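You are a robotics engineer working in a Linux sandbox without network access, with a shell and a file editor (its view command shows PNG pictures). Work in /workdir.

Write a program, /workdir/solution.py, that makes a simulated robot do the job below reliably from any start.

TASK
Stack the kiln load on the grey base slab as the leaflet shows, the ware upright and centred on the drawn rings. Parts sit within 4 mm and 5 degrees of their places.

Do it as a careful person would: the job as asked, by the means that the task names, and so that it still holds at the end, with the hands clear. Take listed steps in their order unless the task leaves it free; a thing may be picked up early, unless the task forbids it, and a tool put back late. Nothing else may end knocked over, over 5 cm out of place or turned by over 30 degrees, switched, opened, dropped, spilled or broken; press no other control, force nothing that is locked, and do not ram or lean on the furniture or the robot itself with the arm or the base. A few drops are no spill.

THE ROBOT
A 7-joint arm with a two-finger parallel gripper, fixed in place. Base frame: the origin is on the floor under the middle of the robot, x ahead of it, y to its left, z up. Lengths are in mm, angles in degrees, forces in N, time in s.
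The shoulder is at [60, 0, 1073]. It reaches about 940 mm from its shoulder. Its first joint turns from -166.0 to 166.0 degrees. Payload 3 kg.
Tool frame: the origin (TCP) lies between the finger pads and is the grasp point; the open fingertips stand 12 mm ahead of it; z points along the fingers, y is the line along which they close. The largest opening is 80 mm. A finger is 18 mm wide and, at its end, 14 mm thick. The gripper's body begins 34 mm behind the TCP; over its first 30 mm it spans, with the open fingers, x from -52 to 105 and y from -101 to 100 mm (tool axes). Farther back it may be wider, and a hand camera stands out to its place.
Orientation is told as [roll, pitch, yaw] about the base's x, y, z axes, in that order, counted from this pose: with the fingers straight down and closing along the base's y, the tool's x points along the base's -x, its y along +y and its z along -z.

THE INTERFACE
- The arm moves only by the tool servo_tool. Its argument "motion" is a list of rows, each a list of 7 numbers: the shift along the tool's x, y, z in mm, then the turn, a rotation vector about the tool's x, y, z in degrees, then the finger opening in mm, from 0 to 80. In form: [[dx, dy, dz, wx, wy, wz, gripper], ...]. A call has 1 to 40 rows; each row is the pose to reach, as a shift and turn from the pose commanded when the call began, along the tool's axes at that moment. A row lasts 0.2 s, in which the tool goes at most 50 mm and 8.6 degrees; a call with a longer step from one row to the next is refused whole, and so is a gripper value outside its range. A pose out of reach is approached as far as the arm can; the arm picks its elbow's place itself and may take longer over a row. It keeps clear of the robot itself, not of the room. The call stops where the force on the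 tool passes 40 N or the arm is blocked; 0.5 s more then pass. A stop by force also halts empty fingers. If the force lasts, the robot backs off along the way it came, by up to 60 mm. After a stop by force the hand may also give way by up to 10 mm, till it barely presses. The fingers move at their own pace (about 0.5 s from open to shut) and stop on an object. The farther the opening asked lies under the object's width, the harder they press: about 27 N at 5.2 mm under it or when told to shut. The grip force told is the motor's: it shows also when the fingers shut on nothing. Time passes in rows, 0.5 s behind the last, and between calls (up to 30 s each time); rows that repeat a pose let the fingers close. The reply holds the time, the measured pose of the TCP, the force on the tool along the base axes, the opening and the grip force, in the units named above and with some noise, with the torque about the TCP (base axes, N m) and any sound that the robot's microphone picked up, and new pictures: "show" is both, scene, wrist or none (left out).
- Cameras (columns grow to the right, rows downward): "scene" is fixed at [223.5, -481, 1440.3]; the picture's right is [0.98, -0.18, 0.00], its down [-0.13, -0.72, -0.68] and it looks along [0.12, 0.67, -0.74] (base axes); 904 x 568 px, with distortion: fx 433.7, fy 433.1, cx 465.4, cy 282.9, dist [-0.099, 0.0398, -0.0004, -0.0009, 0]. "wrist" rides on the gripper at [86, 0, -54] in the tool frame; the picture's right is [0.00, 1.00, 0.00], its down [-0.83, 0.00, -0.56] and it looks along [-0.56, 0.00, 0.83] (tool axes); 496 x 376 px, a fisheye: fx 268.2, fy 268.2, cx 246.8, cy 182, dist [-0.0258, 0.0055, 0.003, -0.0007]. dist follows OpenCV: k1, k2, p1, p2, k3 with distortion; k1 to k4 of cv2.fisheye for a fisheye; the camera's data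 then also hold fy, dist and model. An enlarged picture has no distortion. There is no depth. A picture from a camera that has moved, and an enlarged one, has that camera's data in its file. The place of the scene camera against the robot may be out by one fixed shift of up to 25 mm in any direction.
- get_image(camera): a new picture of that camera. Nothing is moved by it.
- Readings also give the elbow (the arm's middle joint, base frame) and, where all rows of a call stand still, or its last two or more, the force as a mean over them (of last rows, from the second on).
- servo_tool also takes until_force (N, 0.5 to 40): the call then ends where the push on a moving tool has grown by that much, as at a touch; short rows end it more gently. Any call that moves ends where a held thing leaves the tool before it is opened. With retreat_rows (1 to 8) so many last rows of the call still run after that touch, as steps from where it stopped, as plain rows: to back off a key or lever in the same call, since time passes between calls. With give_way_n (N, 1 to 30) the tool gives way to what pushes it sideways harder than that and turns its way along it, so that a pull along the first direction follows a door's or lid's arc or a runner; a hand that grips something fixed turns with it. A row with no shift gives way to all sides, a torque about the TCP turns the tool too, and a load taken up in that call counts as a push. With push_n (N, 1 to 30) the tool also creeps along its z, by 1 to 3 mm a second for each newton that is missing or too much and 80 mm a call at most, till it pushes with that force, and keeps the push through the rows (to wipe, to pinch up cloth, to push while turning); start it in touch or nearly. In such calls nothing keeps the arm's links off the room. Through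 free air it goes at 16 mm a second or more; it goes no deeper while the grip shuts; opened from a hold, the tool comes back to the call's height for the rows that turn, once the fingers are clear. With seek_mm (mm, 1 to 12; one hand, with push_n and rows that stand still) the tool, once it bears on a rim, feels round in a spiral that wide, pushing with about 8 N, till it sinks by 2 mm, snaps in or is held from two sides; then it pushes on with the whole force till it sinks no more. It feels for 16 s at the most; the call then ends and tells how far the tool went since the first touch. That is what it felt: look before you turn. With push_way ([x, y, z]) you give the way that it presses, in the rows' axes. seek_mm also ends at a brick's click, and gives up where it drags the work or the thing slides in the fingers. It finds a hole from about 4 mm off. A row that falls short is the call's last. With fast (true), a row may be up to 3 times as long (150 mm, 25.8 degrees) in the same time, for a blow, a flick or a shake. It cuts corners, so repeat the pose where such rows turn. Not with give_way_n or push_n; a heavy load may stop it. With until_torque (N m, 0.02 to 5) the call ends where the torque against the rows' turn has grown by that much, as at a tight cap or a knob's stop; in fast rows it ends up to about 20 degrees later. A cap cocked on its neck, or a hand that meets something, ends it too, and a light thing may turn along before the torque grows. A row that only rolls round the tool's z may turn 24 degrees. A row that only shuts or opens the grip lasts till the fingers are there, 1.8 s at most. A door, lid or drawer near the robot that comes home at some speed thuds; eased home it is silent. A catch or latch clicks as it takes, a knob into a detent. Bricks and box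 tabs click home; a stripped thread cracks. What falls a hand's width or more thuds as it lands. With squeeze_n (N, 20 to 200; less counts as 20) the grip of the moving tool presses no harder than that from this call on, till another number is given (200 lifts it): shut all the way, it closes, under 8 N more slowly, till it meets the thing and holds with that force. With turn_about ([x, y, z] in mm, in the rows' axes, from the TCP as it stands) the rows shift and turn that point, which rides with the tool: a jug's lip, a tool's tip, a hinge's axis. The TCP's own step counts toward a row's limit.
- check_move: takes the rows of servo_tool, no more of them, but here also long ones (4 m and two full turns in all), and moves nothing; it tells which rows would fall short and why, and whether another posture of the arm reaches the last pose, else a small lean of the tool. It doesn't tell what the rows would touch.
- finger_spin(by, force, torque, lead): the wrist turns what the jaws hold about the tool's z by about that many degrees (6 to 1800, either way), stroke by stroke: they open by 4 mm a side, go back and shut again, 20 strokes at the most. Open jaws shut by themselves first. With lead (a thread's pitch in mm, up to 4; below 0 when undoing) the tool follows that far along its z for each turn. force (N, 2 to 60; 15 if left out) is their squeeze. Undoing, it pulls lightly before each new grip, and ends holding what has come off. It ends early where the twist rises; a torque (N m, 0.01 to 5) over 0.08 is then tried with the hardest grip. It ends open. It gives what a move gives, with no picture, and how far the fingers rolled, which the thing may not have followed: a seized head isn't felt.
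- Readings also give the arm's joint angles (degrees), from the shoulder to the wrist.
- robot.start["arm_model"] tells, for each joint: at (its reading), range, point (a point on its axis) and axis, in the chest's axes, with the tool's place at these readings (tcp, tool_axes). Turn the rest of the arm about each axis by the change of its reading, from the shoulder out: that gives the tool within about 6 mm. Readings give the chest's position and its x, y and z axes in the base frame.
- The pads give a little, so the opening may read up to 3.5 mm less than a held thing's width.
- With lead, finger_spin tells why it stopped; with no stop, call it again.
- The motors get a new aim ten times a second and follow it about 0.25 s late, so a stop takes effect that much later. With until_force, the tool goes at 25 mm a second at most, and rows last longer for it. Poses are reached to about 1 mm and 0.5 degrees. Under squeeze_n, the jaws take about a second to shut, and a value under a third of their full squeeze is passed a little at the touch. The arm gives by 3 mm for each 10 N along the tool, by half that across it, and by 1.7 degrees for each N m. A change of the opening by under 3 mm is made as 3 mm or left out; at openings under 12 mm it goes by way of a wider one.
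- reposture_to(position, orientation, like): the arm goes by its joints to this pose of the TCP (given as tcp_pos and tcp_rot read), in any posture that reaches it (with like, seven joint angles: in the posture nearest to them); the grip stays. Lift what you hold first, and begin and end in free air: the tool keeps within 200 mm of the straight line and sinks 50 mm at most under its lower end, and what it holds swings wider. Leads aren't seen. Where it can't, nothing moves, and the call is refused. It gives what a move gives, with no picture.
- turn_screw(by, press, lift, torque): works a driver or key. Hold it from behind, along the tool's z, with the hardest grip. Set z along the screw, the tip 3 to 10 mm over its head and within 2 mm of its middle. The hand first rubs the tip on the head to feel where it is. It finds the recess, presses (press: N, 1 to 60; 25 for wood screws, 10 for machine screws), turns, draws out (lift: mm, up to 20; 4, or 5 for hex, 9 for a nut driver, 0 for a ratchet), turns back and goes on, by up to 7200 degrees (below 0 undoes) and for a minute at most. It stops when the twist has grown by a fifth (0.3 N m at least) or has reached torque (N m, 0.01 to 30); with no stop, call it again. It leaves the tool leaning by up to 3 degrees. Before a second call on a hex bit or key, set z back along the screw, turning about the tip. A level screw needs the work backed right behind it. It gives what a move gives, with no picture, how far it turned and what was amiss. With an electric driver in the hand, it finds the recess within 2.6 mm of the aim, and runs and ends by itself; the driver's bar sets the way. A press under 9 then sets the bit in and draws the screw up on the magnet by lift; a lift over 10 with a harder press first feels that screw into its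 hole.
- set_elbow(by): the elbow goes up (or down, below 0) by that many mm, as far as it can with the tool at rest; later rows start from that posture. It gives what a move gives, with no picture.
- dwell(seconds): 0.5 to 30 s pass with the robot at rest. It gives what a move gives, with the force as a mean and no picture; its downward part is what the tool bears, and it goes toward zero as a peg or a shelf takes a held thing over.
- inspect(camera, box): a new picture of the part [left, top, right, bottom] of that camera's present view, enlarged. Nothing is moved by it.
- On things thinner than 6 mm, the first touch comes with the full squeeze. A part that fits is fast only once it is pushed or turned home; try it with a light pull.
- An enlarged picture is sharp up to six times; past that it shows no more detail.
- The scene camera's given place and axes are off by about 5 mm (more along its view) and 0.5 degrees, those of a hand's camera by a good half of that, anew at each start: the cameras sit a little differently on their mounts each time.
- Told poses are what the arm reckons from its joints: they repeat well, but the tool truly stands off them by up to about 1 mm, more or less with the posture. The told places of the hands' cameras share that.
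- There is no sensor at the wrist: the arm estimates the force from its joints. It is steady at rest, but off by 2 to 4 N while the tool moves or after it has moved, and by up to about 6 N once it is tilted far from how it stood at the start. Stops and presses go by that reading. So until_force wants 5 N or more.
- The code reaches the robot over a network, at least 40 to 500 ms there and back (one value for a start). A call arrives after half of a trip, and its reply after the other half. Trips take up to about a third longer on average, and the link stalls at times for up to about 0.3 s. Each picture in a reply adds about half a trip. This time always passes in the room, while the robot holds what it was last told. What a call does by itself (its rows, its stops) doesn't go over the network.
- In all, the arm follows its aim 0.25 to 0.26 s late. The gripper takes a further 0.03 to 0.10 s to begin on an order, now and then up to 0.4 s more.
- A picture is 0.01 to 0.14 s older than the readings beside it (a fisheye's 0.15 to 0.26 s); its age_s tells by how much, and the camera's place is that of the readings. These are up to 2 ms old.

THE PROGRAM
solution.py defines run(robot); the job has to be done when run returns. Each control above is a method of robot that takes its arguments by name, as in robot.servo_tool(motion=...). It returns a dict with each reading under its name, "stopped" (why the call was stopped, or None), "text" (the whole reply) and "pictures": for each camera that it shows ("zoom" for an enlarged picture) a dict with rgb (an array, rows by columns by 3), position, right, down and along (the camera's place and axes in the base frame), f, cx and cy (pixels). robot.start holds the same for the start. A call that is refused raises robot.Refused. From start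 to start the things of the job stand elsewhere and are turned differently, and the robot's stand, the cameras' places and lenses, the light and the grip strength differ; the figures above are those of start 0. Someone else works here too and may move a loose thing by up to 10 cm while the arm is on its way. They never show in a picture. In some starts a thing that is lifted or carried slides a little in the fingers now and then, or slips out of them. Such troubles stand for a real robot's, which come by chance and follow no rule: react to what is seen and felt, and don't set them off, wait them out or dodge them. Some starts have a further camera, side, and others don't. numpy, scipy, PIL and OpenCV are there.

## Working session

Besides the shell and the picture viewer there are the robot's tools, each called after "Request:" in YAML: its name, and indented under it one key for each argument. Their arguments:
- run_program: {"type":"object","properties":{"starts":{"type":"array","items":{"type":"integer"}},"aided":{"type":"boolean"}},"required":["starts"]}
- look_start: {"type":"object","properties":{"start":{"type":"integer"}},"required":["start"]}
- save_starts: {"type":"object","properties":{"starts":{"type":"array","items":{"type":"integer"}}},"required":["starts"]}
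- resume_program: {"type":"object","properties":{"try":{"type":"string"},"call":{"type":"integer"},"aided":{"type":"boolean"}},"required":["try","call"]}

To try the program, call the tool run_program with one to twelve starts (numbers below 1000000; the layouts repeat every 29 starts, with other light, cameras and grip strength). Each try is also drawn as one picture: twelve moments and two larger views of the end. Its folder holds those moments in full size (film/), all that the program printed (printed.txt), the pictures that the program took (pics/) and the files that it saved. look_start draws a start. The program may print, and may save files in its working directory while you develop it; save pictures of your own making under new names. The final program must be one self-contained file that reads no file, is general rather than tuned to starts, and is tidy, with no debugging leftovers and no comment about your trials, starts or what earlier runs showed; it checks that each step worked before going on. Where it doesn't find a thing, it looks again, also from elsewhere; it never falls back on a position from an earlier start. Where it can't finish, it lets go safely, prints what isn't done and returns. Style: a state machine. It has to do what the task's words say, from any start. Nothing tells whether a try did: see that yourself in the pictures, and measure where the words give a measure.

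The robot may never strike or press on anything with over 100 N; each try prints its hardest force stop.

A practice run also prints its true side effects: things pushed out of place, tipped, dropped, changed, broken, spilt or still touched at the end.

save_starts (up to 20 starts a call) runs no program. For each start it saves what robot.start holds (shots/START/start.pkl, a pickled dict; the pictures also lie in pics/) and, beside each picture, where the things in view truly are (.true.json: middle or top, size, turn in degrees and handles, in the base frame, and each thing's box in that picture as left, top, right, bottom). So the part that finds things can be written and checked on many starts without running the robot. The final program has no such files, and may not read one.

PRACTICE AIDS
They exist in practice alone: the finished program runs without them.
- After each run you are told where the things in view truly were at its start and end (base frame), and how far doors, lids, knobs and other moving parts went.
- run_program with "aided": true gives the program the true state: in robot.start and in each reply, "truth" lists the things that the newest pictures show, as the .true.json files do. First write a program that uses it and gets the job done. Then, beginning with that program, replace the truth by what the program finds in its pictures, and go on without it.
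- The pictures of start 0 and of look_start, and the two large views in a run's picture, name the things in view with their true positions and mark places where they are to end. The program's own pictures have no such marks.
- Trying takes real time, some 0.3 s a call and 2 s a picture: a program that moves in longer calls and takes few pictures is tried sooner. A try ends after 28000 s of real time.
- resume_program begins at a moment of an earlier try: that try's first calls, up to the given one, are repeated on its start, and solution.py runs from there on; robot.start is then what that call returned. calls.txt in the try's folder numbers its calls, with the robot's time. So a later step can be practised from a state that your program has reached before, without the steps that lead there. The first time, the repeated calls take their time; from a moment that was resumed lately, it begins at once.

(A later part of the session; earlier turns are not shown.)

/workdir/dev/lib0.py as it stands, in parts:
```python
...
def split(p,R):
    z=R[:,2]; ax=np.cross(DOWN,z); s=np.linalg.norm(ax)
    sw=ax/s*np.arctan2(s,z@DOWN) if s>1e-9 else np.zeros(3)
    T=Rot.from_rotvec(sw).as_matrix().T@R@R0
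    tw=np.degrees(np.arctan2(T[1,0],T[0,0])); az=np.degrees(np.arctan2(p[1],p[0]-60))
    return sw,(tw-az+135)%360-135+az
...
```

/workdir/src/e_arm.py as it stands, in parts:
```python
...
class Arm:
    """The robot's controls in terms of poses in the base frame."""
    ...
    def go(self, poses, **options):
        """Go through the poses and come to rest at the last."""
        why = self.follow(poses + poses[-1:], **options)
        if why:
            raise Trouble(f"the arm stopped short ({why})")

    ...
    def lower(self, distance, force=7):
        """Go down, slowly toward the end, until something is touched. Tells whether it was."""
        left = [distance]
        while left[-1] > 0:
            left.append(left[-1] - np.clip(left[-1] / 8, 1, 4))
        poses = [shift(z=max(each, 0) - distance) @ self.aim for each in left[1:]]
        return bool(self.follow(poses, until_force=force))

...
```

View /workdir/pics/v.png

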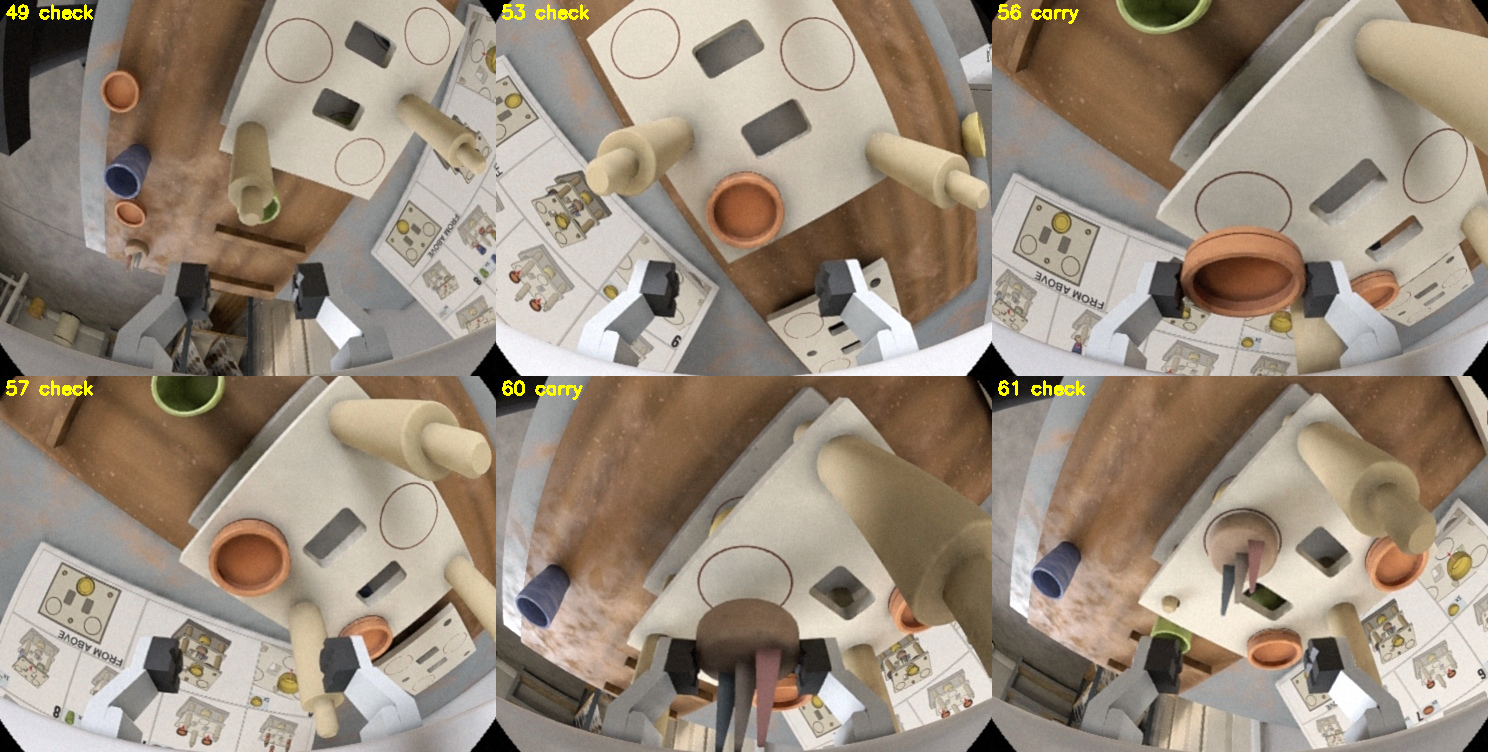

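```bash
cd /workdir; grep -n " 36[5-9]\.\| 37[0-5]\." runs/009_start5/calls.txt; ls runs/009_start5/pics | tail -30 | head -5; cp solution.py dev/solution_009.py; cat > solution.py <<'EOF'
import numpy as np, cv2
def run(robot):
    print(robot.start["text"])
    def shot(tag):
        p=robot.get_image(camera="scene")["pictures"]["scene"]
        r=robot.servo_tool(motion=[[0,0,0,0,0,0,0]])
        tcp=np.array(r["tcp_pos"])+[0,0,40]
        d=tcp-np.array(p["position"]); u=d@p["right"]/(d@p["along"])*p["f"]+p["cx"]; v=d@p["down"]/(d@p["along"])*p["f"]+p["cy"]
        z=robot.inspect(camera="scene",box=[int(u-75),int(v-70),int(u+75),int(v+60)])["pictures"]["zoom"]
        cv2.imwrite(f"z{tag}.png",z["rgb"][...,::-1]); print(tag,r["tcp_pos"],r["tcp_rot"],r["wrist_force"],r["moment"],[l for l in r["text"].split("\n") if "heard" in l])
    shot(0)
    for k in range(1,7):
        r=robot.servo_tool(motion=[[0,0,s,0,0,0,0] for s in (1,2,3,4,4)],until_force=7); print(r["stopped"])
        shot(k)
    r=robot.servo_tool(motion=[[0,0,0,0,0,0,50.5]]*2)
    for k in range(7,11):
        r=robot.servo_tool(motion=[[0,0,-s,0,0,0,50.5] for s in (2,4,6,8,8)])
        p=robot.get_image(camera="wrist")["pictures"]["wrist"]; cv2.imwrite(f"w{k}.png",p["rgb"][...,::-1]); print(r["tcp_pos"],r["wrist_force"],[l for l in r["text"].split("\n") if "heard" in l])
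EOF
```

```text
224:224 366.1 s servo_tool
225:225 366.4 s get_image
226:226 367.9 s servo_tool
227:227 372.1 s servo_tool
228:228 373.5 s servo_tool
229:229 374.9 s servo_tool
230:230 375.2 s get_image
349_zoom.json
349_zoom.png
351_zoom.json
351_zoom.png
353_zoom.json
```

Request:
resume_program:
  try: "009_start5"
  call: 226

```text
start 5: the program ran to its end; ended at 402 s after 36 calls; force stops 2, the hardest at 85 N; side effects: none; picture: runs/010_start5/film.png
truly, at the start (base frame, mm): short kiln prop middle [489.0, 526.0, 777.0], turned 29.0 degrees; short kiln prop middle [424.0, 426.0, 777.0], turned -146.0 degrees; short kiln prop middle [379.0, 508.0, 777.0], turned -177.0 degrees; slotted kiln shelf middle [600.0, 445.0, 763.0], turned -90.0 degrees; tall kiln prop middle [375.0, 86.0, 789.0], turned -174.0 degrees; tall kiln prop middle [631.0, -57.0, 789.0], turned -58.0 degrees; tall kiln prop middle [460.0, 25.0, 789.0], turned -148.0 degrees; slotted kiln shelf middle [600.0, -185.0, 763.0], turned -90.0 degrees; unfired pinch pot middle [555.0, 290.0, 759.0], turned -90.0 degrees; unfired pinch pot middle [466.0, 327.0, 760.0], turned 66.0 degrees; unfired pinch pot middle [640.0, 290.0, 759.0], turned -90.0 degrees; drip saucer middle [374.0, 29.0, 748.0], turned -100.0 degrees; unfired beaker middle [555.0, -30.0, 771.0], turned -90.0 degrees; drip saucer middle [407.0, -144.0, 748.0], turned 165.0 degrees; unfired beaker middle [407.0, -50.0, 771.0], turned -95.0 degrees; cone pack middle [422.0, -227.0, 767.0], turned 42.0 degrees
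truly, at the end (base frame, mm): short kiln prop middle [626.0, 130.0, 799.0], turned -12.0 degrees; short kiln prop middle [514.0, 55.0, 799.0], turned 173.0 degrees; short kiln prop middle [514.0, 205.0, 799.0], turned 152.0 degrees; slotted kiln shelf middle [600.0, 445.0, 763.0], turned -90.0 degrees; tall kiln prop middle [515.0, 55.0, 872.0], turned 175.0 degrees; tall kiln prop middle [514.0, 204.0, 872.0], turned -28.0 degrees; tall kiln prop middle [626.0, 130.0, 872.0], turned -139.0 degrees; slotted kiln shelf middle [570.0, 130.0, 819.0], turned -90.0 degrees; unfired pinch pot middle [610.0, 194.0, 781.0], turned -81.0 degrees; unfired pinch pot middle [612.0, 67.0, 782.0], turned 34.0 degrees; unfired pinch pot middle [524.0, 130.0, 781.0], turned -160.0 degrees; drip saucer middle [612.0, 192.0, 831.0], turned -101.0 degrees; unfired beaker middle [555.0, -30.0, 771.0], turned -90.0 degrees; drip saucer middle [612.0, 66.0, 831.0], turned 155.0 degrees; unfired beaker middle [407.0, -50.0, 771.0], turned -95.0 degrees; cone pack middle [522.0, 130.0, 850.0], turned -90.0 degrees
t: 367.9
tcp_pos: [522.7, 131.1, 868.9]
tcp_rot: [-0.3, -1.9, -50.4]
wrist_force: [-0.9, -0.2, -1.7]
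moment: [0.06, -0.11, -0.08]
finger_gap: 38.8
finger_force: 18.9
joint angles: [-5.9, 10.2, 21.0, 141.4, -11.4, 29.1, 75.3]
elbow: [193.8, 16.2, 1370.1]
joints allow a turn about the tool's z of: [50.0, -320.0]
chest position: [-0.2, -0.1, 1073.0]
chest axes: [[1.0, 0.0, 0.0], [0.0, 1.0, 0.0], [0.0, 0.0, 1.0]]
stops so far: 2, the hardest at 85 N
0 [522.7, 131.1, 868.7] [-0.3, -1.9, -50.4] [-1.0, 0.1, -1.7] [0.03, -0.13, -0.08] []
None
1 [522.7, 131.1, 864.8] [-0.4, -1.9, -50.4] [-0.5, 1.9, 0.1] [-0.36, -0.01, -0.05] []
None
2 [522.9, 131.0, 861.1] [-0.3, -1.9, -50.4] [-1.1, 0.9, -0.6] [-0.08, 0.01, 0.13] []
None
3 [522.7, 130.7, 856.5] [-0.3, -1.9, -50.4] [-0.7, 0.9, -0.6] [-0.05, -0.06, 0.05] []
None
4 [522.7, 130.6, 853.1] [-0.3, -1.9, -50.4] [-0.2, 1.2, -0.5] [-0.13, -0.11, 0.04] []
None
5 [523.0, 130.7, 848.9] [-0.3, -1.9, -50.4] [0.2, 0.8, 0.1] [-0.09, 0.15, 0.1] []
None
6 [522.8, 130.5, 845.4] [-0.4, -1.9, -50.4] [-0.2, 0.8, 0.3] [-0.06, 0.17, -0.03] []
[523.1, 131.0, 853.2] [-0.6, 1.3, -1.1] []
[523.0, 130.7, 860.5] [-1.3, 1.7, -3.2] []
[522.8, 130.7, 869.0] [-0.1, 1.2, -2.8] []
[522.8, 130.9, 876.6] [-0.1, 2.2, -2.3] []
```

```bash
cd /workdir; ls runs/010_start5; python3 -c "
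import cv2,numpy as np,glob
d='runs/010_start5/'
a=[cv2.resize(cv2.imread(d+f'z{k}.png'),(500,434)) for k in (0,3,6)]
b=[cv2.resize(cv2.imread(d+f'w{k}.png'),(500,379)) for k in (7,9,10)]
cv2.imwrite('pics/v.png',np.vstack([np.hstack(a),np.hstack(b)]))"
```

```text
calls.txt
film
film.png
pics
printed.txt
solution.py
w10.png
w7.png
w8.png
w9.png
z0.png
z1.png
z2.png
z3.png
z4.png
z5.png
z6.png
```

View /workdir/pics/v.png

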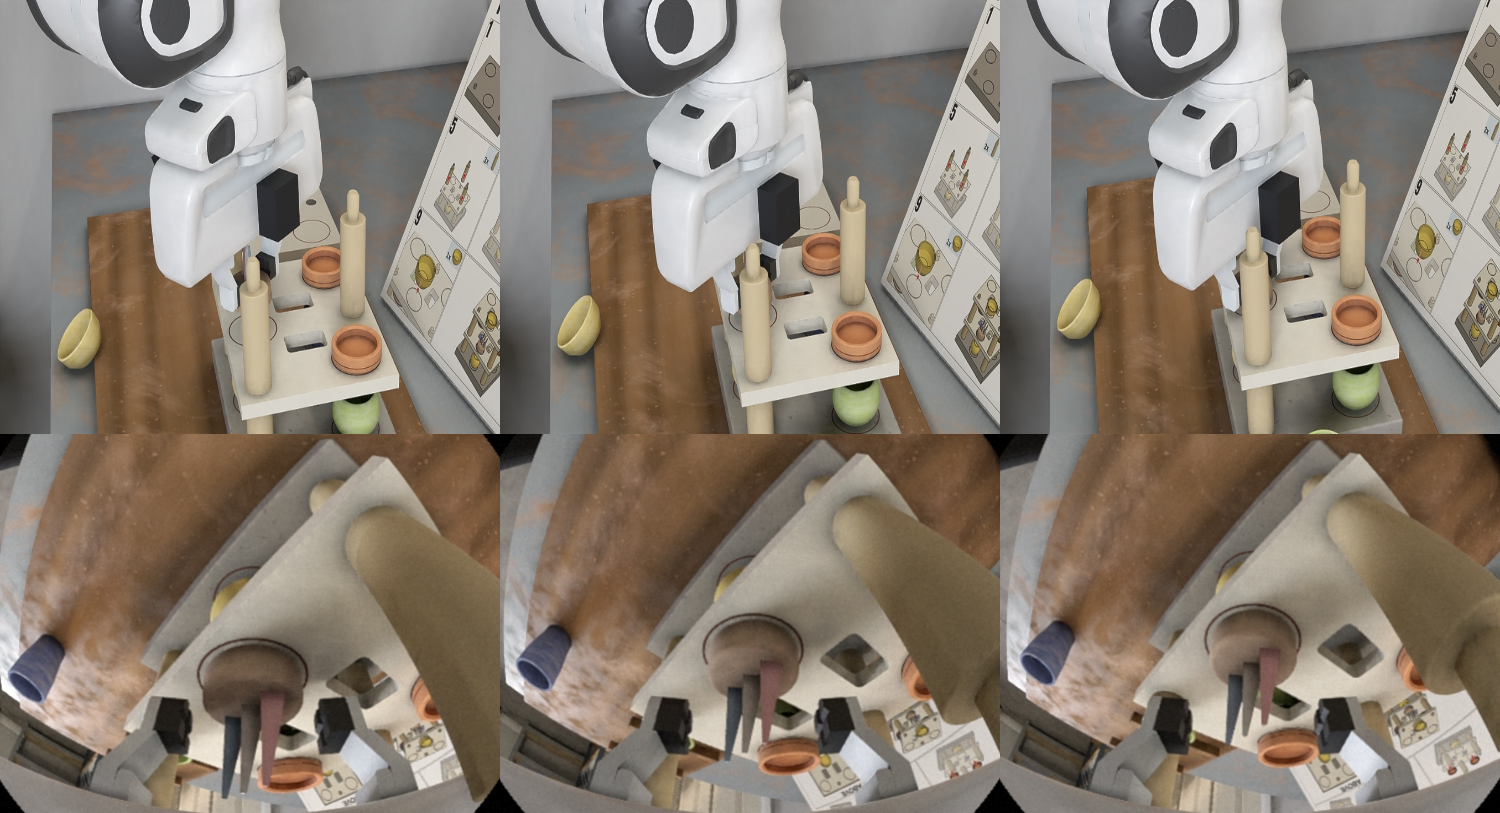

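```bash
cd /workdir; cat > solution.py <<'EOF'
import numpy as np, cv2
def run(robot):
    print(robot.start["text"])
    def shot(tag,r):
        p=robot.get_image(camera="scene")["pictures"]["scene"]
        tcp=np.array([522,130,885.])
        d=tcp-np.array(p["position"]); u=d@p["right"]/(d@p["along"])*p["f"]+p["cx"]; v=d@p["down"]/(d@p["along"])*p["f"]+p["cy"]
        z=robot.inspect(camera="scene",box=[int(u-75),int(v-70),int(u+75),int(v+60)])["pictures"]["zoom"]
        cv2.imwrite(f"z{tag}.png",z["rgb"][...,::-1]); print(tag,r["tcp_pos"],r["tcp_rot"],r["wrist_force"],r["moment"],[l for l in r["text"].split("\n") if "heard" in l])
    shot(0,robot.start)
    r=robot.servo_tool(motion=[[0,0,-s,0,0,0,50.5] for s in (35,70,70)])
    shot(1,r)
EOF
```

```text
(no output)
```

Request:
resume_program:
  try: "009_start5"
  call: 228

```text
start 5: the program ran to its end; ended at 377 s after 5 calls; force stops 0; side effects: ks tall on the floor; picture: runs/011_start5/film.png
truly, at the start (base frame, mm): short kiln prop middle [489.0, 526.0, 777.0], turned 29.0 degrees; short kiln prop middle [424.0, 426.0, 777.0], turned -146.0 degrees; short kiln prop middle [379.0, 508.0, 777.0], turned -177.0 degrees; slotted kiln shelf middle [600.0, 445.0, 763.0], turned -90.0 degrees; tall kiln prop middle [375.0, 86.0, 789.0], turned -174.0 degrees; tall kiln prop middle [631.0, -57.0, 789.0], turned -58.0 degrees; tall kiln prop middle [460.0, 25.0, 789.0], turned -148.0 degrees; slotted kiln shelf middle [600.0, -185.0, 763.0], turned -90.0 degrees; unfired pinch pot middle [555.0, 290.0, 759.0], turned -90.0 degrees; unfired pinch pot middle [466.0, 327.0, 760.0], turned 66.0 degrees; unfired pinch pot middle [640.0, 290.0, 759.0], turned -90.0 degrees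; drip saucer middle [374.0, 29.0, 748.0], turned -100.0 degrees; unfired beaker middle [555.0, -30.0, 771.0], turned -90.0 degrees; drip saucer middle [407.0, -144.0, 748.0], turned 165.0 degrees; unfired beaker middle [407.0, -50.0, 771.0], turned -95.0 degrees; cone pack middle [422.0, -227.0, 767.0], turned 42.0 degrees
truly, at the end (base frame, mm): short kiln prop middle [626.0, 130.0, 799.0], turned -12.0 degrees; short kiln prop middle [514.0, 55.0, 799.0], turned 173.0 degrees; short kiln prop middle [514.0, 205.0, 799.0], turned 152.0 degrees; slotted kiln shelf middle [600.0, 445.0, 763.0], turned -90.0 degrees; tall kiln prop middle [127.0, 237.0, 13.0], turned 25.0 degrees; tall kiln prop middle [514.0, 204.0, 872.0], turned -28.0 degrees; tall kiln prop middle [626.0, 130.0, 872.0], turned -139.0 degrees; slotted kiln shelf middle [570.0, 130.0, 819.0], turned -90.0 degrees; unfired pinch pot middle [610.0, 194.0, 781.0], turned -81.0 degrees; unfired pinch pot middle [612.0, 67.0, 782.0], turned 34.0 degrees; unfired pinch pot middle [524.0, 130.0, 781.0], turned -160.0 degrees; drip saucer middle [612.0, 192.0, 831.0], turned -101.0 degrees; unfired beaker middle [555.0, -30.0, 771.0], turned -90.0 degrees; drip saucer middle [612.0, 66.0, 831.0], turned 155.0 degrees; unfired beaker middle [407.0, -50.0, 771.0], turned -95.0 degrees; cone pack middle [522.0, 131.0, 850.0], turned -90.0 degrees
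t: 373.5
tcp_pos: [522.7, 131.0, 845.1]
tcp_rot: [-0.4, -1.9, -50.4]
wrist_force: [-0.5, 1.7, -0.3]
mean force: [-0.66, 1.68, -0.23]
moment: [-0.44, 0.03, 0.0]
finger_gap: 50.8
finger_force: 0.1
joint angles: [-4.7, 13.9, 19.2, 141.1, -14.8, 26.0, 77.7]
elbow: [213.0, 15.1, 1361.1]
joints allow a turn about the tool's z of: [50.0, -320.0]
chest position: [-0.2, -0.1, 1073.0]
chest axes: [[1.0, 0.0, 0.0], [0.0, 1.0, 0.0], [0.0, 0.0, 1.0]]
stops so far: 2, the hardest at 85 N
0 [522.7, 131.0, 845.1] [-0.4, -1.9, -50.4] [-0.5, 1.7, -0.3] [-0.44, 0.03, 0.0] []
1 [521.4, 133.4, 914.6] [-0.4, -1.9, -50.4] [-0.7, 1.2, -1.7] [-0.18, -0.01, -0.05] []
```

```bash
cd /workdir; python3 -c "
import cv2,numpy as np,glob
d='runs/011_start5/'
a=[cv2.resize(cv2.imread(d+f'z{k}.png'),(750,650)) for k in (0,1)]
cv2.imwrite('pics/v.png',np.hstack(a))"
```

```text
(no output)
```

View /workdir/pics/v.png

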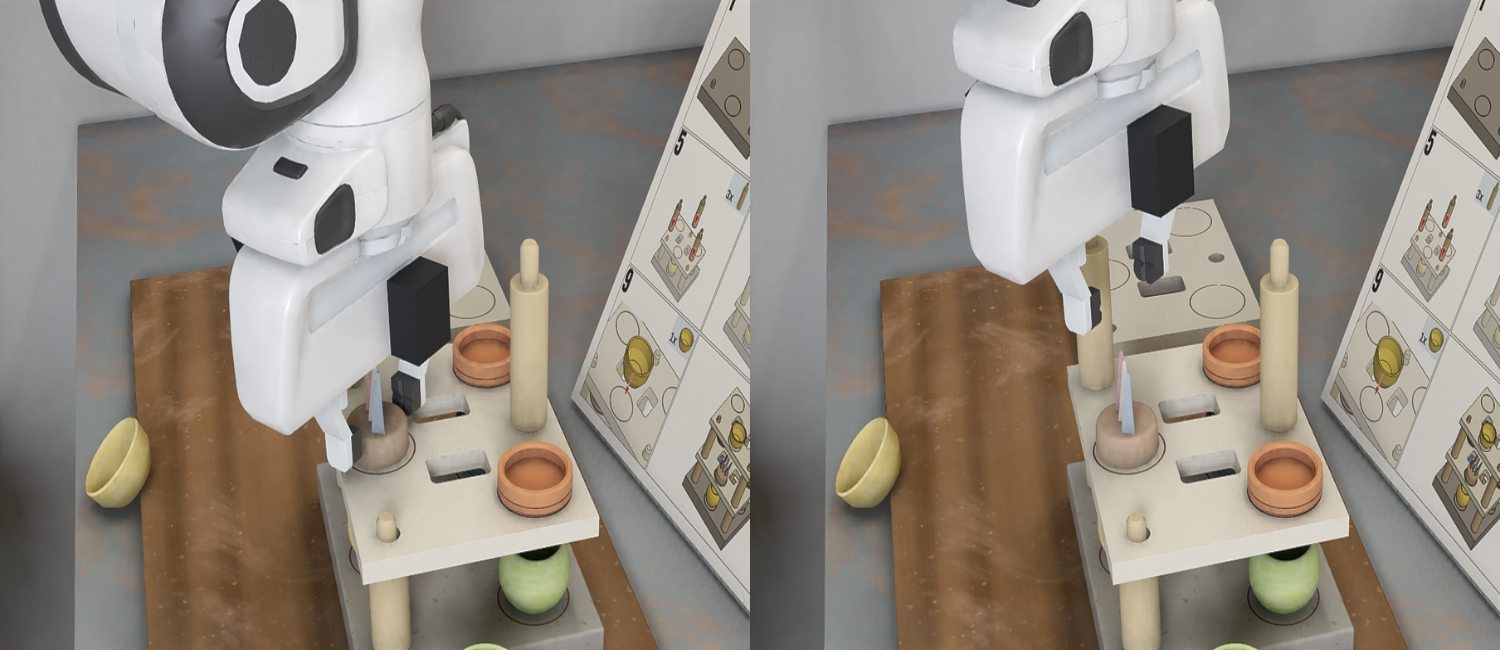

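```bash
cd /workdir; cat > solution.py <<'EOF'
import numpy as np, cv2
def run(robot):
    print(robot.start["text"])
    p=robot.start["pictures"].get("scene")
    box=None
    def shot(tag):
        nonlocal box
        if box is None:
            p=robot.get_image(camera="scene")["pictures"]["scene"]
            cv2.imwrite("s.png",p["rgb"][...,::-1])
            tcp=np.array([522,130,885.])
            d=tcp-np.array(p["position"]); u=d@p["right"]/(d@p["along"])*p["f"]+p["cx"]; v=d@p["down"]/(d@p["along"])*p["f"]+p["cy"]
            box=[int(u-75),int(v-60),int(u+75),int(v+70)]
        r=robot.inspect(camera="scene",box=box); z=r["pictures"]["zoom"]
        cv2.imwrite(f"z{tag}.png",z["rgb"][...,::-1]); print(tag,r["text"][:200])
    shot(0); shot(1)
    r=robot.servo_tool(motion=[[0,0,0,0,0,0,50.5]]*2); print(r["text"])
    shot(2)
EOF
```

```text
(no output)
```

Request:
resume_program:
  try: "009_start5"
  call: 227

```text
start 5: the program ran to its end; ended at 375 s after 5 calls; force stops 0; side effects: ks tall on the floor; picture: runs/012_start5/film.png
truly, at the start (base frame, mm): short kiln prop middle [489.0, 526.0, 777.0], turned 29.0 degrees; short kiln prop middle [424.0, 426.0, 777.0], turned -146.0 degrees; short kiln prop middle [379.0, 508.0, 777.0], turned -177.0 degrees; slotted kiln shelf middle [600.0, 445.0, 763.0], turned -90.0 degrees; tall kiln prop middle [375.0, 86.0, 789.0], turned -174.0 degrees; tall kiln prop middle [631.0, -57.0, 789.0], turned -58.0 degrees; tall kiln prop middle [460.0, 25.0, 789.0], turned -148.0 degrees; slotted kiln shelf middle [600.0, -185.0, 763.0], turned -90.0 degrees; unfired pinch pot middle [555.0, 290.0, 759.0], turned -90.0 degrees; unfired pinch pot middle [466.0, 327.0, 760.0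], turned 66.0 degrees; unfired pinch pot middle [640.0, 290.0, 759.0], turned -90.0 degrees; drip saucer middle [374.0, 29.0, 748.0], turned -100.0 degrees; unfired beaker middle [555.0, -30.0, 771.0], turned -90.0 degrees; drip saucer middle [407.0, -144.0, 748.0], turned 165.0 degrees; unfired beaker middle [407.0, -50.0, 771.0], turned -95.0 degrees; cone pack middle [422.0, -227.0, 767.0], turned 42.0 degrees
truly, at the end (base frame, mm): short kiln prop middle [626.0, 130.0, 799.0], turned -12.0 degrees; short kiln prop middle [514.0, 55.0, 799.0], turned 173.0 degrees; short kiln prop middle [514.0, 205.0, 799.0], turned 152.0 degrees; slotted kiln shelf middle [600.0, 445.0, 763.0], turned -90.0 degrees; tall kiln prop middle [514.0, 204.0, 872.0], turned -28.0 degrees; tall kiln prop middle [626.0, 130.0, 872.0], turned -139.0 degrees; slotted kiln shelf middle [570.0, 130.0, 819.0], turned -90.0 degrees; unfired pinch pot middle [610.0, 194.0, 781.0], turned -81.0 degrees; unfired pinch pot middle [612.0, 67.0, 782.0], turned 34.0 degrees; unfired pinch pot middle [524.0, 130.0, 781.0], turned -160.0 degrees; drip saucer middle [612.0, 192.0, 831.0], turned -101.0 degrees; unfired beaker middle [555.0, -30.0, 771.0], turned -90.0 degrees; drip saucer middle [612.0, 66.0, 831.0], turned 155.0 degrees; unfired beaker middle [407.0, -50.0, 771.0], turned -95.0 degrees; cone pack middle [522.0, 131.0, 850.0], turned -90.0 degrees; unfired salt dish middle [349.0, 286.0, 749.0], turned 63.0 degrees
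t: 372.1
tcp_pos: [522.7, 131.0, 845.1]
tcp_rot: [-0.4, -1.9, -50.4]
wrist_force: [-0.5, 1.7, 0.3]
moment: [-0.44, 0.05, 0.0]
finger_gap: 38.8
finger_force: 19.0
joint angles: [-4.7, 13.9, 19.2, 141.1, -14.8, 26.0, 77.8]
elbow: [212.8, 15.2, 1361.1]
joints allow a turn about the tool's z of: [50.0, -320.0]
chest position: [-0.2, -0.1, 1073.0]
chest axes: [[1.0, 0.0, 0.0], [0.0, 1.0, 0.0], [0.0, 0.0, 1.0]]
stops so far: 2, the hardest at 85 N
stopped in row 17: the force on the tool changed by as much as was asked; the commanded pose now lies on the row's line, as far along as the tool got
0 4.32 times; it has an f, cx and cy of its own
1 4.32 times; it has an f, cx and cy of its own
t: 374.9
tcp_pos: [522.8, 131.0, 845.1]
tcp_rot: [-0.4, -1.9, -50.4]
wrist_force: [-0.5, 1.7, -0.4]
mean force: [-0.67, 1.62, -0.17]
moment: [-0.43, 0.03, 0.0]
finger_gap: 50.8
finger_force: 0.1
joint angles: [-4.7, 13.9, 19.2, 141.1, -14.8, 26.0, 77.7]
elbow: [212.8, 15.2, 1361.1]
joints allow a turn about the tool's z of: [50.0, -320.0]
chest position: [-0.2, -0.1, 1073.0]
chest axes: [[1.0, 0.0, 0.0], [0.0, 1.0, 0.0], [0.0, 0.0, 1.0]]
heard: thud
stops so far: 2, the hardest at 85 N
2 4.32 times; it has an f, cx and cy of its own
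```

```bash
cd /workdir; python3 -c "
import cv2,numpy as np,glob
d='runs/012_start5/'
a=[cv2.resize(cv2.imread(d+f'z{k}.png'),(500,433)) for k in (0,1,2)]
s=cv2.imread(d+'s.png'); c=np.zeros((s.shape[0],1500,3),np.uint8); c[:,:s.shape[1]]=s
cv2.imwrite('pics/v.png',np.vstack([np.hstack(a),c]))"
```

```text
(no output)
```

View /workdir/pics/v.png

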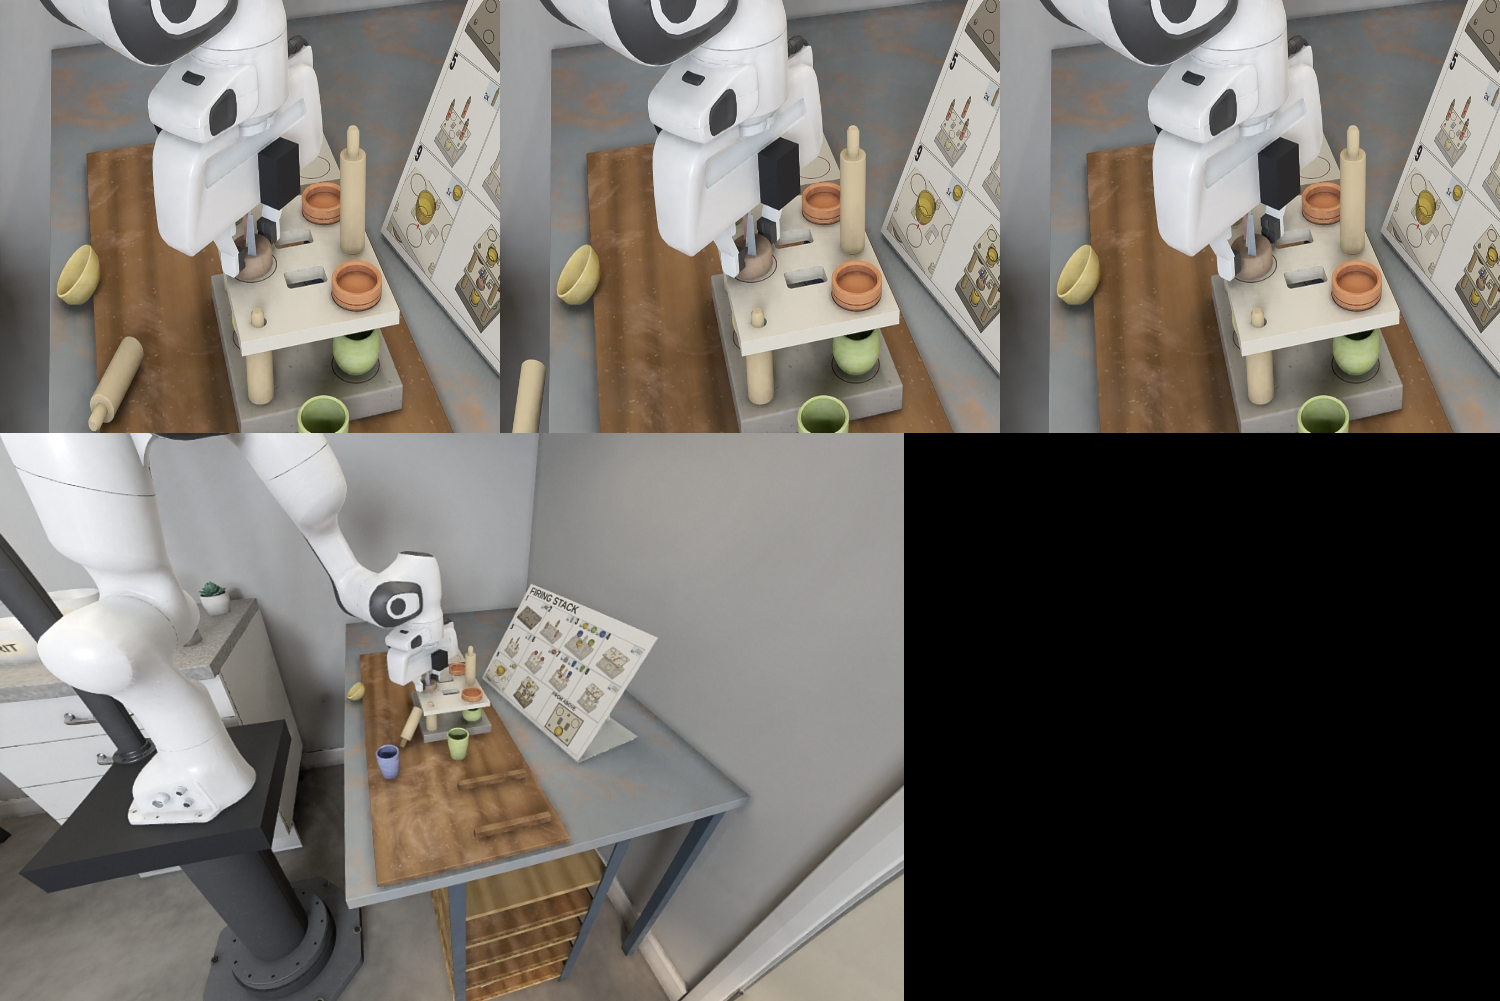

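```bash
cd /workdir; cat > solution.py <<'EOF'
import numpy as np, cv2
def run(robot):
    p=robot.get_image(camera="scene")["pictures"]["scene"]
    tcp=np.array([540,130,870.])
    d=tcp-np.array(p["position"]); u=d@p["right"]/(d@p["along"])*p["f"]+p["cx"]; v=d@p["down"]/(d@p["along"])*p["f"]+p["cy"]
    box=[int(u-50),int(v-45),int(u+50),int(v+55)]
    def shot(tag):
        r=robot.inspect(camera="scene",box=box); z=r["pictures"]["zoom"]
        cv2.imwrite(f"z{tag}.png",z["rgb"][...,::-1])
    def pr(r): print(r["t"],r["tcp_pos"],r["tcp_rot"],r["wrist_force"],r["moment"],(r["stopped"] or "")[:70],[l for l in r["text"].split("\n") if "heard" in l])
    r=robot.servo_tool(motion=[[0,0,s,0,0,0,0] for s in (10,19,19)]); pr(r)
    for k in range(12):
        r=robot.servo_tool(motion=[[0,0,s,0,0,0,0] for s in np.arange(1,10.)],until_force=7); pr(r)
        shot(k)
        r=robot.servo_tool(motion=[[0,0,-s,0,0,0,0] for s in (4+0.05*k,)*2])
EOF
```

```text
(no output)
```

Request:
resume_program:
  try: "009_start5"
  call: 226

```text
start 5: the program ran to its end; ended at 417 s after 38 calls; force stops 0; side effects: ks cones is still touched; picture: runs/013_start5/film.png
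truly, at the start (base frame, mm): short kiln prop middle [489.0, 526.0, 777.0], turned 29.0 degrees; short kiln prop middle [424.0, 426.0, 777.0], turned -146.0 degrees; short kiln prop middle [379.0, 508.0, 777.0], turned -177.0 degrees; slotted kiln shelf middle [600.0, 445.0, 763.0], turned -90.0 degrees; tall kiln prop middle [375.0, 86.0, 789.0], turned -174.0 degrees; tall kiln prop middle [631.0, -57.0, 789.0], turned -58.0 degrees; tall kiln prop middle [460.0, 25.0, 789.0], turned -148.0 degrees; slotted kiln shelf middle [600.0, -185.0, 763.0], turned -90.0 degrees; unfired pinch pot middle [555.0, 290.0, 759.0], turned -90.0 degrees; unfired pinch pot middle [466.0, 327.0, 760.0], turned 66.0 degrees; unfired pinch pot middle [640.0, 290.0, 759.0], turned -90.0 degrees; drip saucer middle [374.0, 29.0, 748.0], turned -100.0 degrees; unfired beaker middle [555.0, -30.0, 771.0], turned -90.0 degrees; drip saucer middle [407.0, -144.0, 748.0], turned 165.0 degrees; unfired beaker middle [407.0, -50.0, 771.0], turned -95.0 degrees; cone pack middle [422.0, -227.0, 767.0], turned 42.0 degrees
truly, at the end (base frame, mm): short kiln prop middle [626.0, 130.0, 799.0], turned -12.0 degrees; short kiln prop middle [514.0, 55.0, 799.0], turned 173.0 degrees; short kiln prop middle [514.0, 205.0, 799.0], turned 152.0 degrees; slotted kiln shelf middle [600.0, 445.0, 763.0], turned -90.0 degrees; tall kiln prop middle [514.0, 55.0, 872.0], turned 173.0 degrees; tall kiln prop middle [514.0, 204.0, 872.0], turned -28.0 degrees; tall kiln prop middle [626.0, 130.0, 872.0], turned -139.0 degrees; slotted kiln shelf middle [570.0, 130.0, 819.0], turned -90.0 degrees; unfired pinch pot middle [610.0, 194.0, 781.0], turned -81.0 degrees; unfired pinch pot middle [612.0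, 67.0, 782.0], turned 34.0 degrees; unfired pinch pot middle [524.0, 130.0, 781.0], turned -160.0 degrees; drip saucer middle [612.0, 192.0, 831.0], turned -101.0 degrees; unfired beaker middle [555.0, -30.0, 771.0], turned -90.0 degrees; drip saucer middle [612.0, 66.0, 831.0], turned 155.0 degrees; unfired beaker middle [407.0, -50.0, 771.0], turned -95.0 degrees; cone pack middle [523.0, 130.0, 854.0], turned -90.0 degrees
369.7 [522.7, 130.8, 849.6] [-0.3, -1.9, -50.4] [-1.4, 0.4, -1.0] [-0.05, 0.04, -0.01]  []
372.1 [523.4, 130.2, 845.0] [-0.4, -1.9, -50.4] [0.5, 1.5, 0.2] [-0.31, 0.08, -0.04] stopped in row 8: the force on the tool changed by as much as was aske []
376.1 [523.4, 130.1, 844.8] [-0.4, -1.9, -50.4] [-1.5, 0.5, 0.3] [-0.17, -0.01, -0.12] stopped in row 8: the force on the tool changed by as much as was aske []
380.0 [523.8, 129.8, 845.1] [-0.4, -1.9, -50.4] [-1.2, 1.7, -0.3] [-0.02, -0.19, -0.11] stopped in row 8: the force on the tool changed by as much as was aske []
383.9 [523.5, 130.0, 845.2] [-0.4, -1.9, -50.4] [0.1, 1.8, -0.5] [-0.21, -0.05, -0.13] stopped in row 7: the force on the tool changed by as much as was aske []
387.9 [523.6, 129.8, 844.9] [-0.4, -1.9, -50.4] [-1.0, 1.2, 0.6] [-0.3, -0.02, -0.2] stopped in row 8: the force on the tool changed by as much as was aske []
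391.8 [523.0, 130.7, 845.1] [-0.4, -1.9, -50.4] [-1.8, 1.1, -0.8] [0.07, 0.06, 0.04] stopped in row 8: the force on the tool changed by as much as was aske []
395.5 [522.9, 130.4, 845.2] [-0.3, -1.9, -50.4] [-1.8, 0.8, -0.5] [-0.04, -0.19, -0.1] stopped in row 7: the force on the tool changed by as much as was aske []
399.5 [523.3, 130.0, 844.9] [-0.4, -1.9, -50.4] [-0.9, 1.3, -0.3] [-0.13, -0.08, -0.16] stopped in row 8: the force on the tool changed by as much as was aske []
403.5 [523.3, 129.7, 845.0] [-0.4, -1.9, -50.4] [-1.4, 0.4, -0.9] [-0.11, -0.03, -0.09] stopped in row 8: the force on the tool changed by as much as was aske []
407.4 [523.2, 129.8, 845.1] [-0.4, -1.9, -50.4] [-1.0, 0.7, 0.1] [-0.09, 0.03, -0.07] stopped in row 8: the force on the tool changed by as much as was aske []
411.4 [523.3, 130.2, 844.9] [-0.4, -1.9, -50.4] [-1.4, 1.3, -0.3] [-0.16, 0.01, -0.25] stopped in row 8: the force on the tool changed by as much as was aske []
415.4 [523.4, 130.3, 844.8] [-0.3, -1.9, -50.4] [-0.7, 1.0, 0.6] [-0.25, 0.03, -0.19] stopped in row 8: the force on the tool changed by as much as was aske []
```

```bash
cd /workdir; python3 -c "
import cv2,numpy as np,glob
d='runs/013_start5/'
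a=[cv2.resize(cv2.imread(d+f'z{k}.png'),(375,375)) for k in range(12)]
cv2.imwrite('pics/v.png',np.vstack([np.hstack(a[i:i+4]) for i in (0,4,8)]))"
```

```text
(no output)
```

View /workdir/pics/v.png

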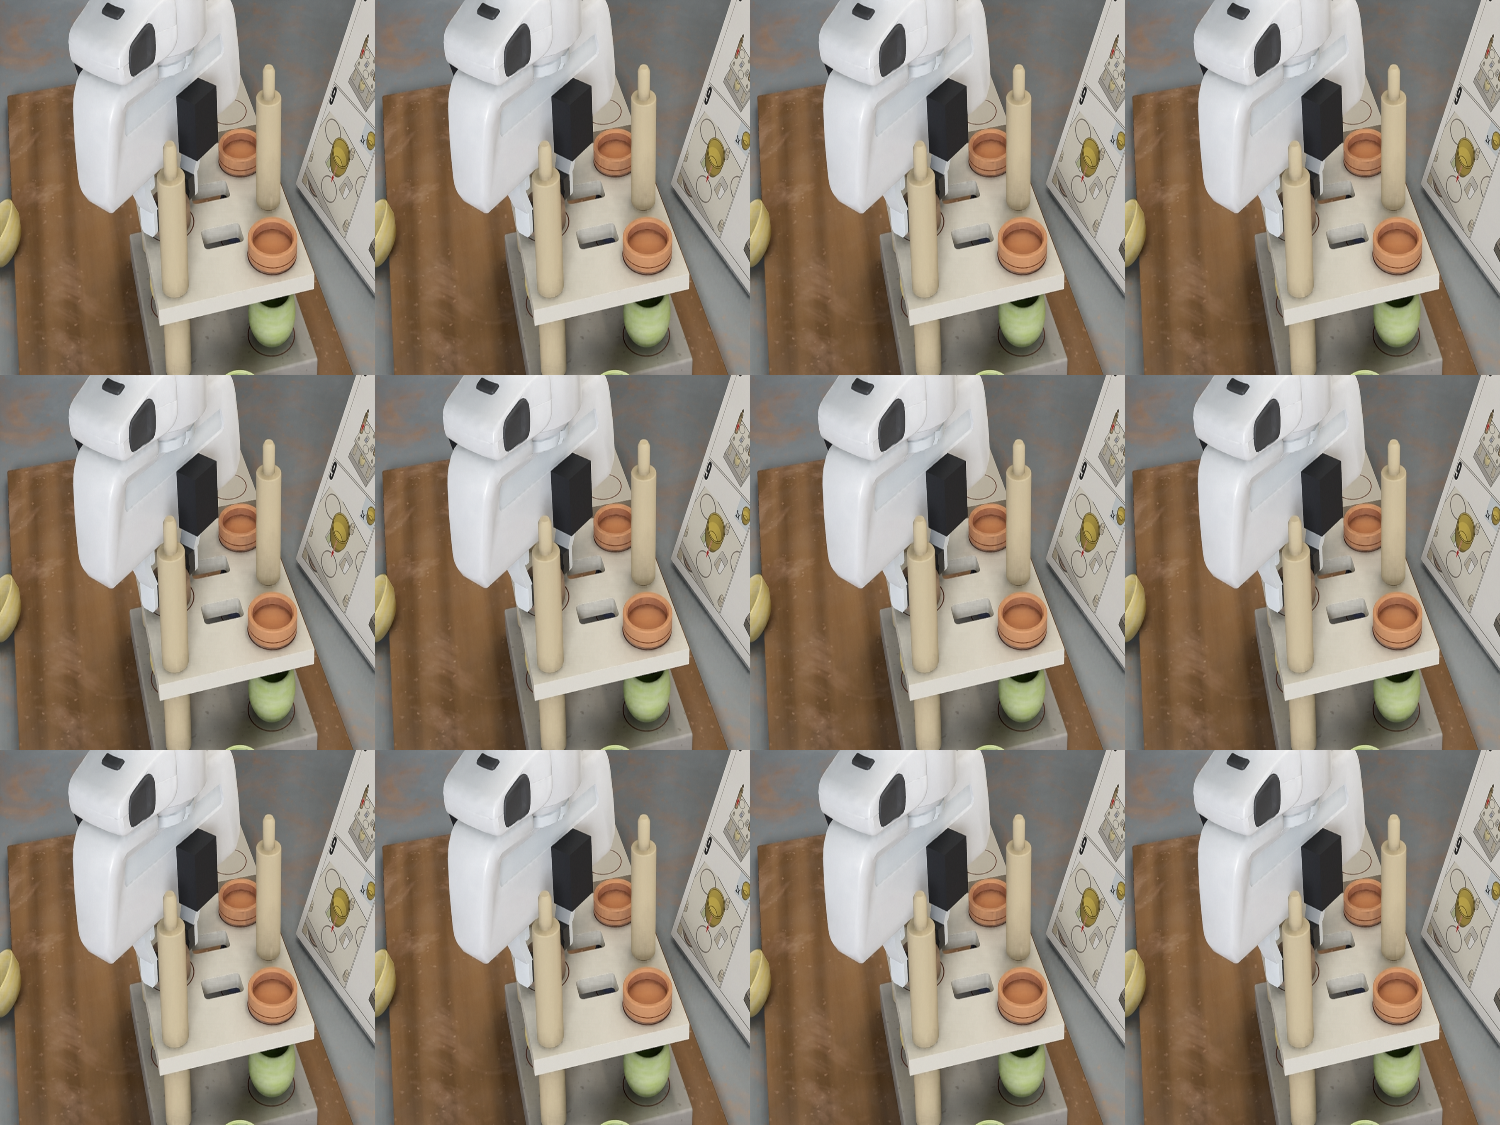

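```bash
cd /workdir; cat src/a_geometry.py src/b_parts.py src/b_steps.py src/c_vision.py src/d_finding.py src/e_arm.py > solution.py; cat >> solution.py <<'EOF'
def run(robot):
    robot.start["pictures"]={"wrist":{}}
    arm=Arm(robot); arm.opening=0; top=arm.aim
    box=None
    def pr(r): print(r["t"],r["tcp_pos"],r["tcp_rot"],r["wrist_force"],r["moment"],(r["stopped"] or "")[:70],[l for l in r["text"].split("\n") if "heard" in l])
    for k in range(9):
        arm.lower(27); pr(arm.reply)
        if box is None:
            p=robot.get_image(camera="scene")["pictures"]["scene"]
            tcp=np.array([540,130,870.])
            d=tcp-np.array(p["position"]); u=d@p["right"]/(d@p["along"])*p["f"]+p["cx"]; v=d@p["down"]/(d@p["along"])*p["f"]+p["cy"]
            box=[int(u-50),int(v-45),int(u+50),int(v+55)]
        cv2.imwrite(f"z{k}.png",robot.inspect(camera="scene",box=box)["pictures"]["zoom"]["rgb"][...,::-1])
        arm.go([top])
EOF
```

```text
(no output)
```

Request:
resume_program:
  try: "009_start5"
  call: 226

```text
start 5: the program ran to its end; ended at 421 s after 28 calls; force stops 0; side effects: ks cones is still touched; picture: runs/014_start5/film.png
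truly, at the start (base frame, mm): short kiln prop middle [489.0, 526.0, 777.0], turned 29.0 degrees; short kiln prop middle [424.0, 426.0, 777.0], turned -146.0 degrees; short kiln prop middle [379.0, 508.0, 777.0], turned -177.0 degrees; slotted kiln shelf middle [600.0, 445.0, 763.0], turned -90.0 degrees; tall kiln prop middle [375.0, 86.0, 789.0], turned -174.0 degrees; tall kiln prop middle [631.0, -57.0, 789.0], turned -58.0 degrees; tall kiln prop middle [460.0, 25.0, 789.0], turned -148.0 degrees; slotted kiln shelf middle [600.0, -185.0, 763.0], turned -90.0 degrees; unfired pinch pot middle [555.0, 290.0, 759.0], turned -90.0 degrees; unfired pinch pot middle [466.0, 327.0, 760.0], turned 66.0 degrees; unfired pinch pot middle [640.0, 290.0, 759.0], turned -90.0 degrees; drip saucer middle [374.0, 29.0, 748.0], turned -100.0 degrees; unfired beaker middle [555.0, -30.0, 771.0], turned -90.0 degrees; drip saucer middle [407.0, -144.0, 748.0], turned 165.0 degrees; unfired beaker middle [407.0, -50.0, 771.0], turned -95.0 degrees; cone pack middle [422.0, -227.0, 767.0], turned 42.0 degrees
truly, at the end (base frame, mm): short kiln prop middle [626.0, 130.0, 799.0], turned -12.0 degrees; short kiln prop middle [515.0, 55.0, 799.0], turned 173.0 degrees; short kiln prop middle [514.0, 205.0, 799.0], turned 152.0 degrees; slotted kiln shelf middle [600.0, 445.0, 763.0], turned -90.0 degrees; tall kiln prop middle [515.0, 55.0, 872.0], turned 176.0 degrees; tall kiln prop middle [431.0, 265.0, 755.0], turned -46.0 degrees; tall kiln prop middle [626.0, 130.0, 872.0], turned -139.0 degrees; slotted kiln shelf middle [570.0, 130.0, 819.0], turned -90.0 degrees; unfired pinch pot middle [610.0, 194.0, 781.0], turned -81.0 degrees; unfired pinch pot middle [612.0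, 67.0, 782.0], turned 34.0 degrees; unfired pinch pot middle [524.0, 130.0, 781.0], turned -160.0 degrees; drip saucer middle [612.0, 192.0, 831.0], turned -101.0 degrees; unfired beaker middle [555.0, -30.0, 771.0], turned -90.0 degrees; drip saucer middle [612.0, 66.0, 831.0], turned 155.0 degrees; unfired beaker middle [407.0, -50.0, 771.0], turned -95.0 degrees; cone pack middle [521.0, 131.0, 874.0], turned -90.0 degrees
371.9 [522.7, 130.7, 845.2] [-0.4, -1.9, -50.4] [-0.7, 1.5, 0.5] [-0.4, 0.07, -0.15] stopped in row 16: the force on the tool changed by as much as was ask []
378.0 [522.9, 131.3, 845.0] [-0.4, -1.9, -50.4] [-0.5, 1.7, -0.6] [-0.27, 0.0, -0.12] stopped in row 16: the force on the tool changed by as much as was ask []
383.9 [522.7, 130.9, 845.1] [-0.4, -1.9, -50.4] [-0.6, 1.8, 0.5] [-0.16, -0.08, -0.1] stopped in row 18: the force on the tool changed by as much as was ask []
389.8 [522.9, 131.2, 845.1] [-0.4, -1.9, -50.4] [-1.4, 1.5, 0.9] [-0.11, -0.02, -0.01] stopped in row 17: the force on the tool changed by as much as was ask []
395.8 [522.1, 131.4, 845.0] [-0.2, -2.0, -50.4] [-1.1, 1.5, 0.1] [-0.12, 0.2, -0.06] stopped in row 17: the force on the tool changed by as much as was ask []
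401.4 [523.0, 131.1, 844.9] [-0.2, -2.0, -50.3] [-0.3, 1.1, 0.1] [-0.03, 0.13, -0.02] stopped in row 16: the force on the tool changed by as much as was ask []
407.5 [522.4, 131.2, 845.0] [-0.3, -1.7, -50.4] [-1.5, 0.9, 0.0] [-0.12, -0.02, 0.07] stopped in row 17: the force on the tool changed by as much as was ask []
413.3 [522.5, 131.3, 845.1] [-0.3, -1.7, -50.4] [-1.3, 1.7, 0.3] [-0.01, -0.05, -0.07] stopped in row 17: the force on the tool changed by as much as was ask []
419.3 [523.3, 130.7, 844.9] [-0.3, -2.4, -50.4] [-0.9, 0.7, -0.4] [0.01, -0.02, -0.28] stopped in row 18: the force on the tool changed by as much as was ask []
```

```bash
cd /workdir; python3 -c "
import cv2,numpy as np,glob
d='runs/014_start5/'
a=[cv2.resize(cv2.imread(d+f'z{k}.png'),(400,400)) for k in range(9)]
cv2.imwrite('pics/v.png',np.vstack([np.hstack(a[i:i+3]) for i in (0,3,6)]))"
```

```text
(no output)
```

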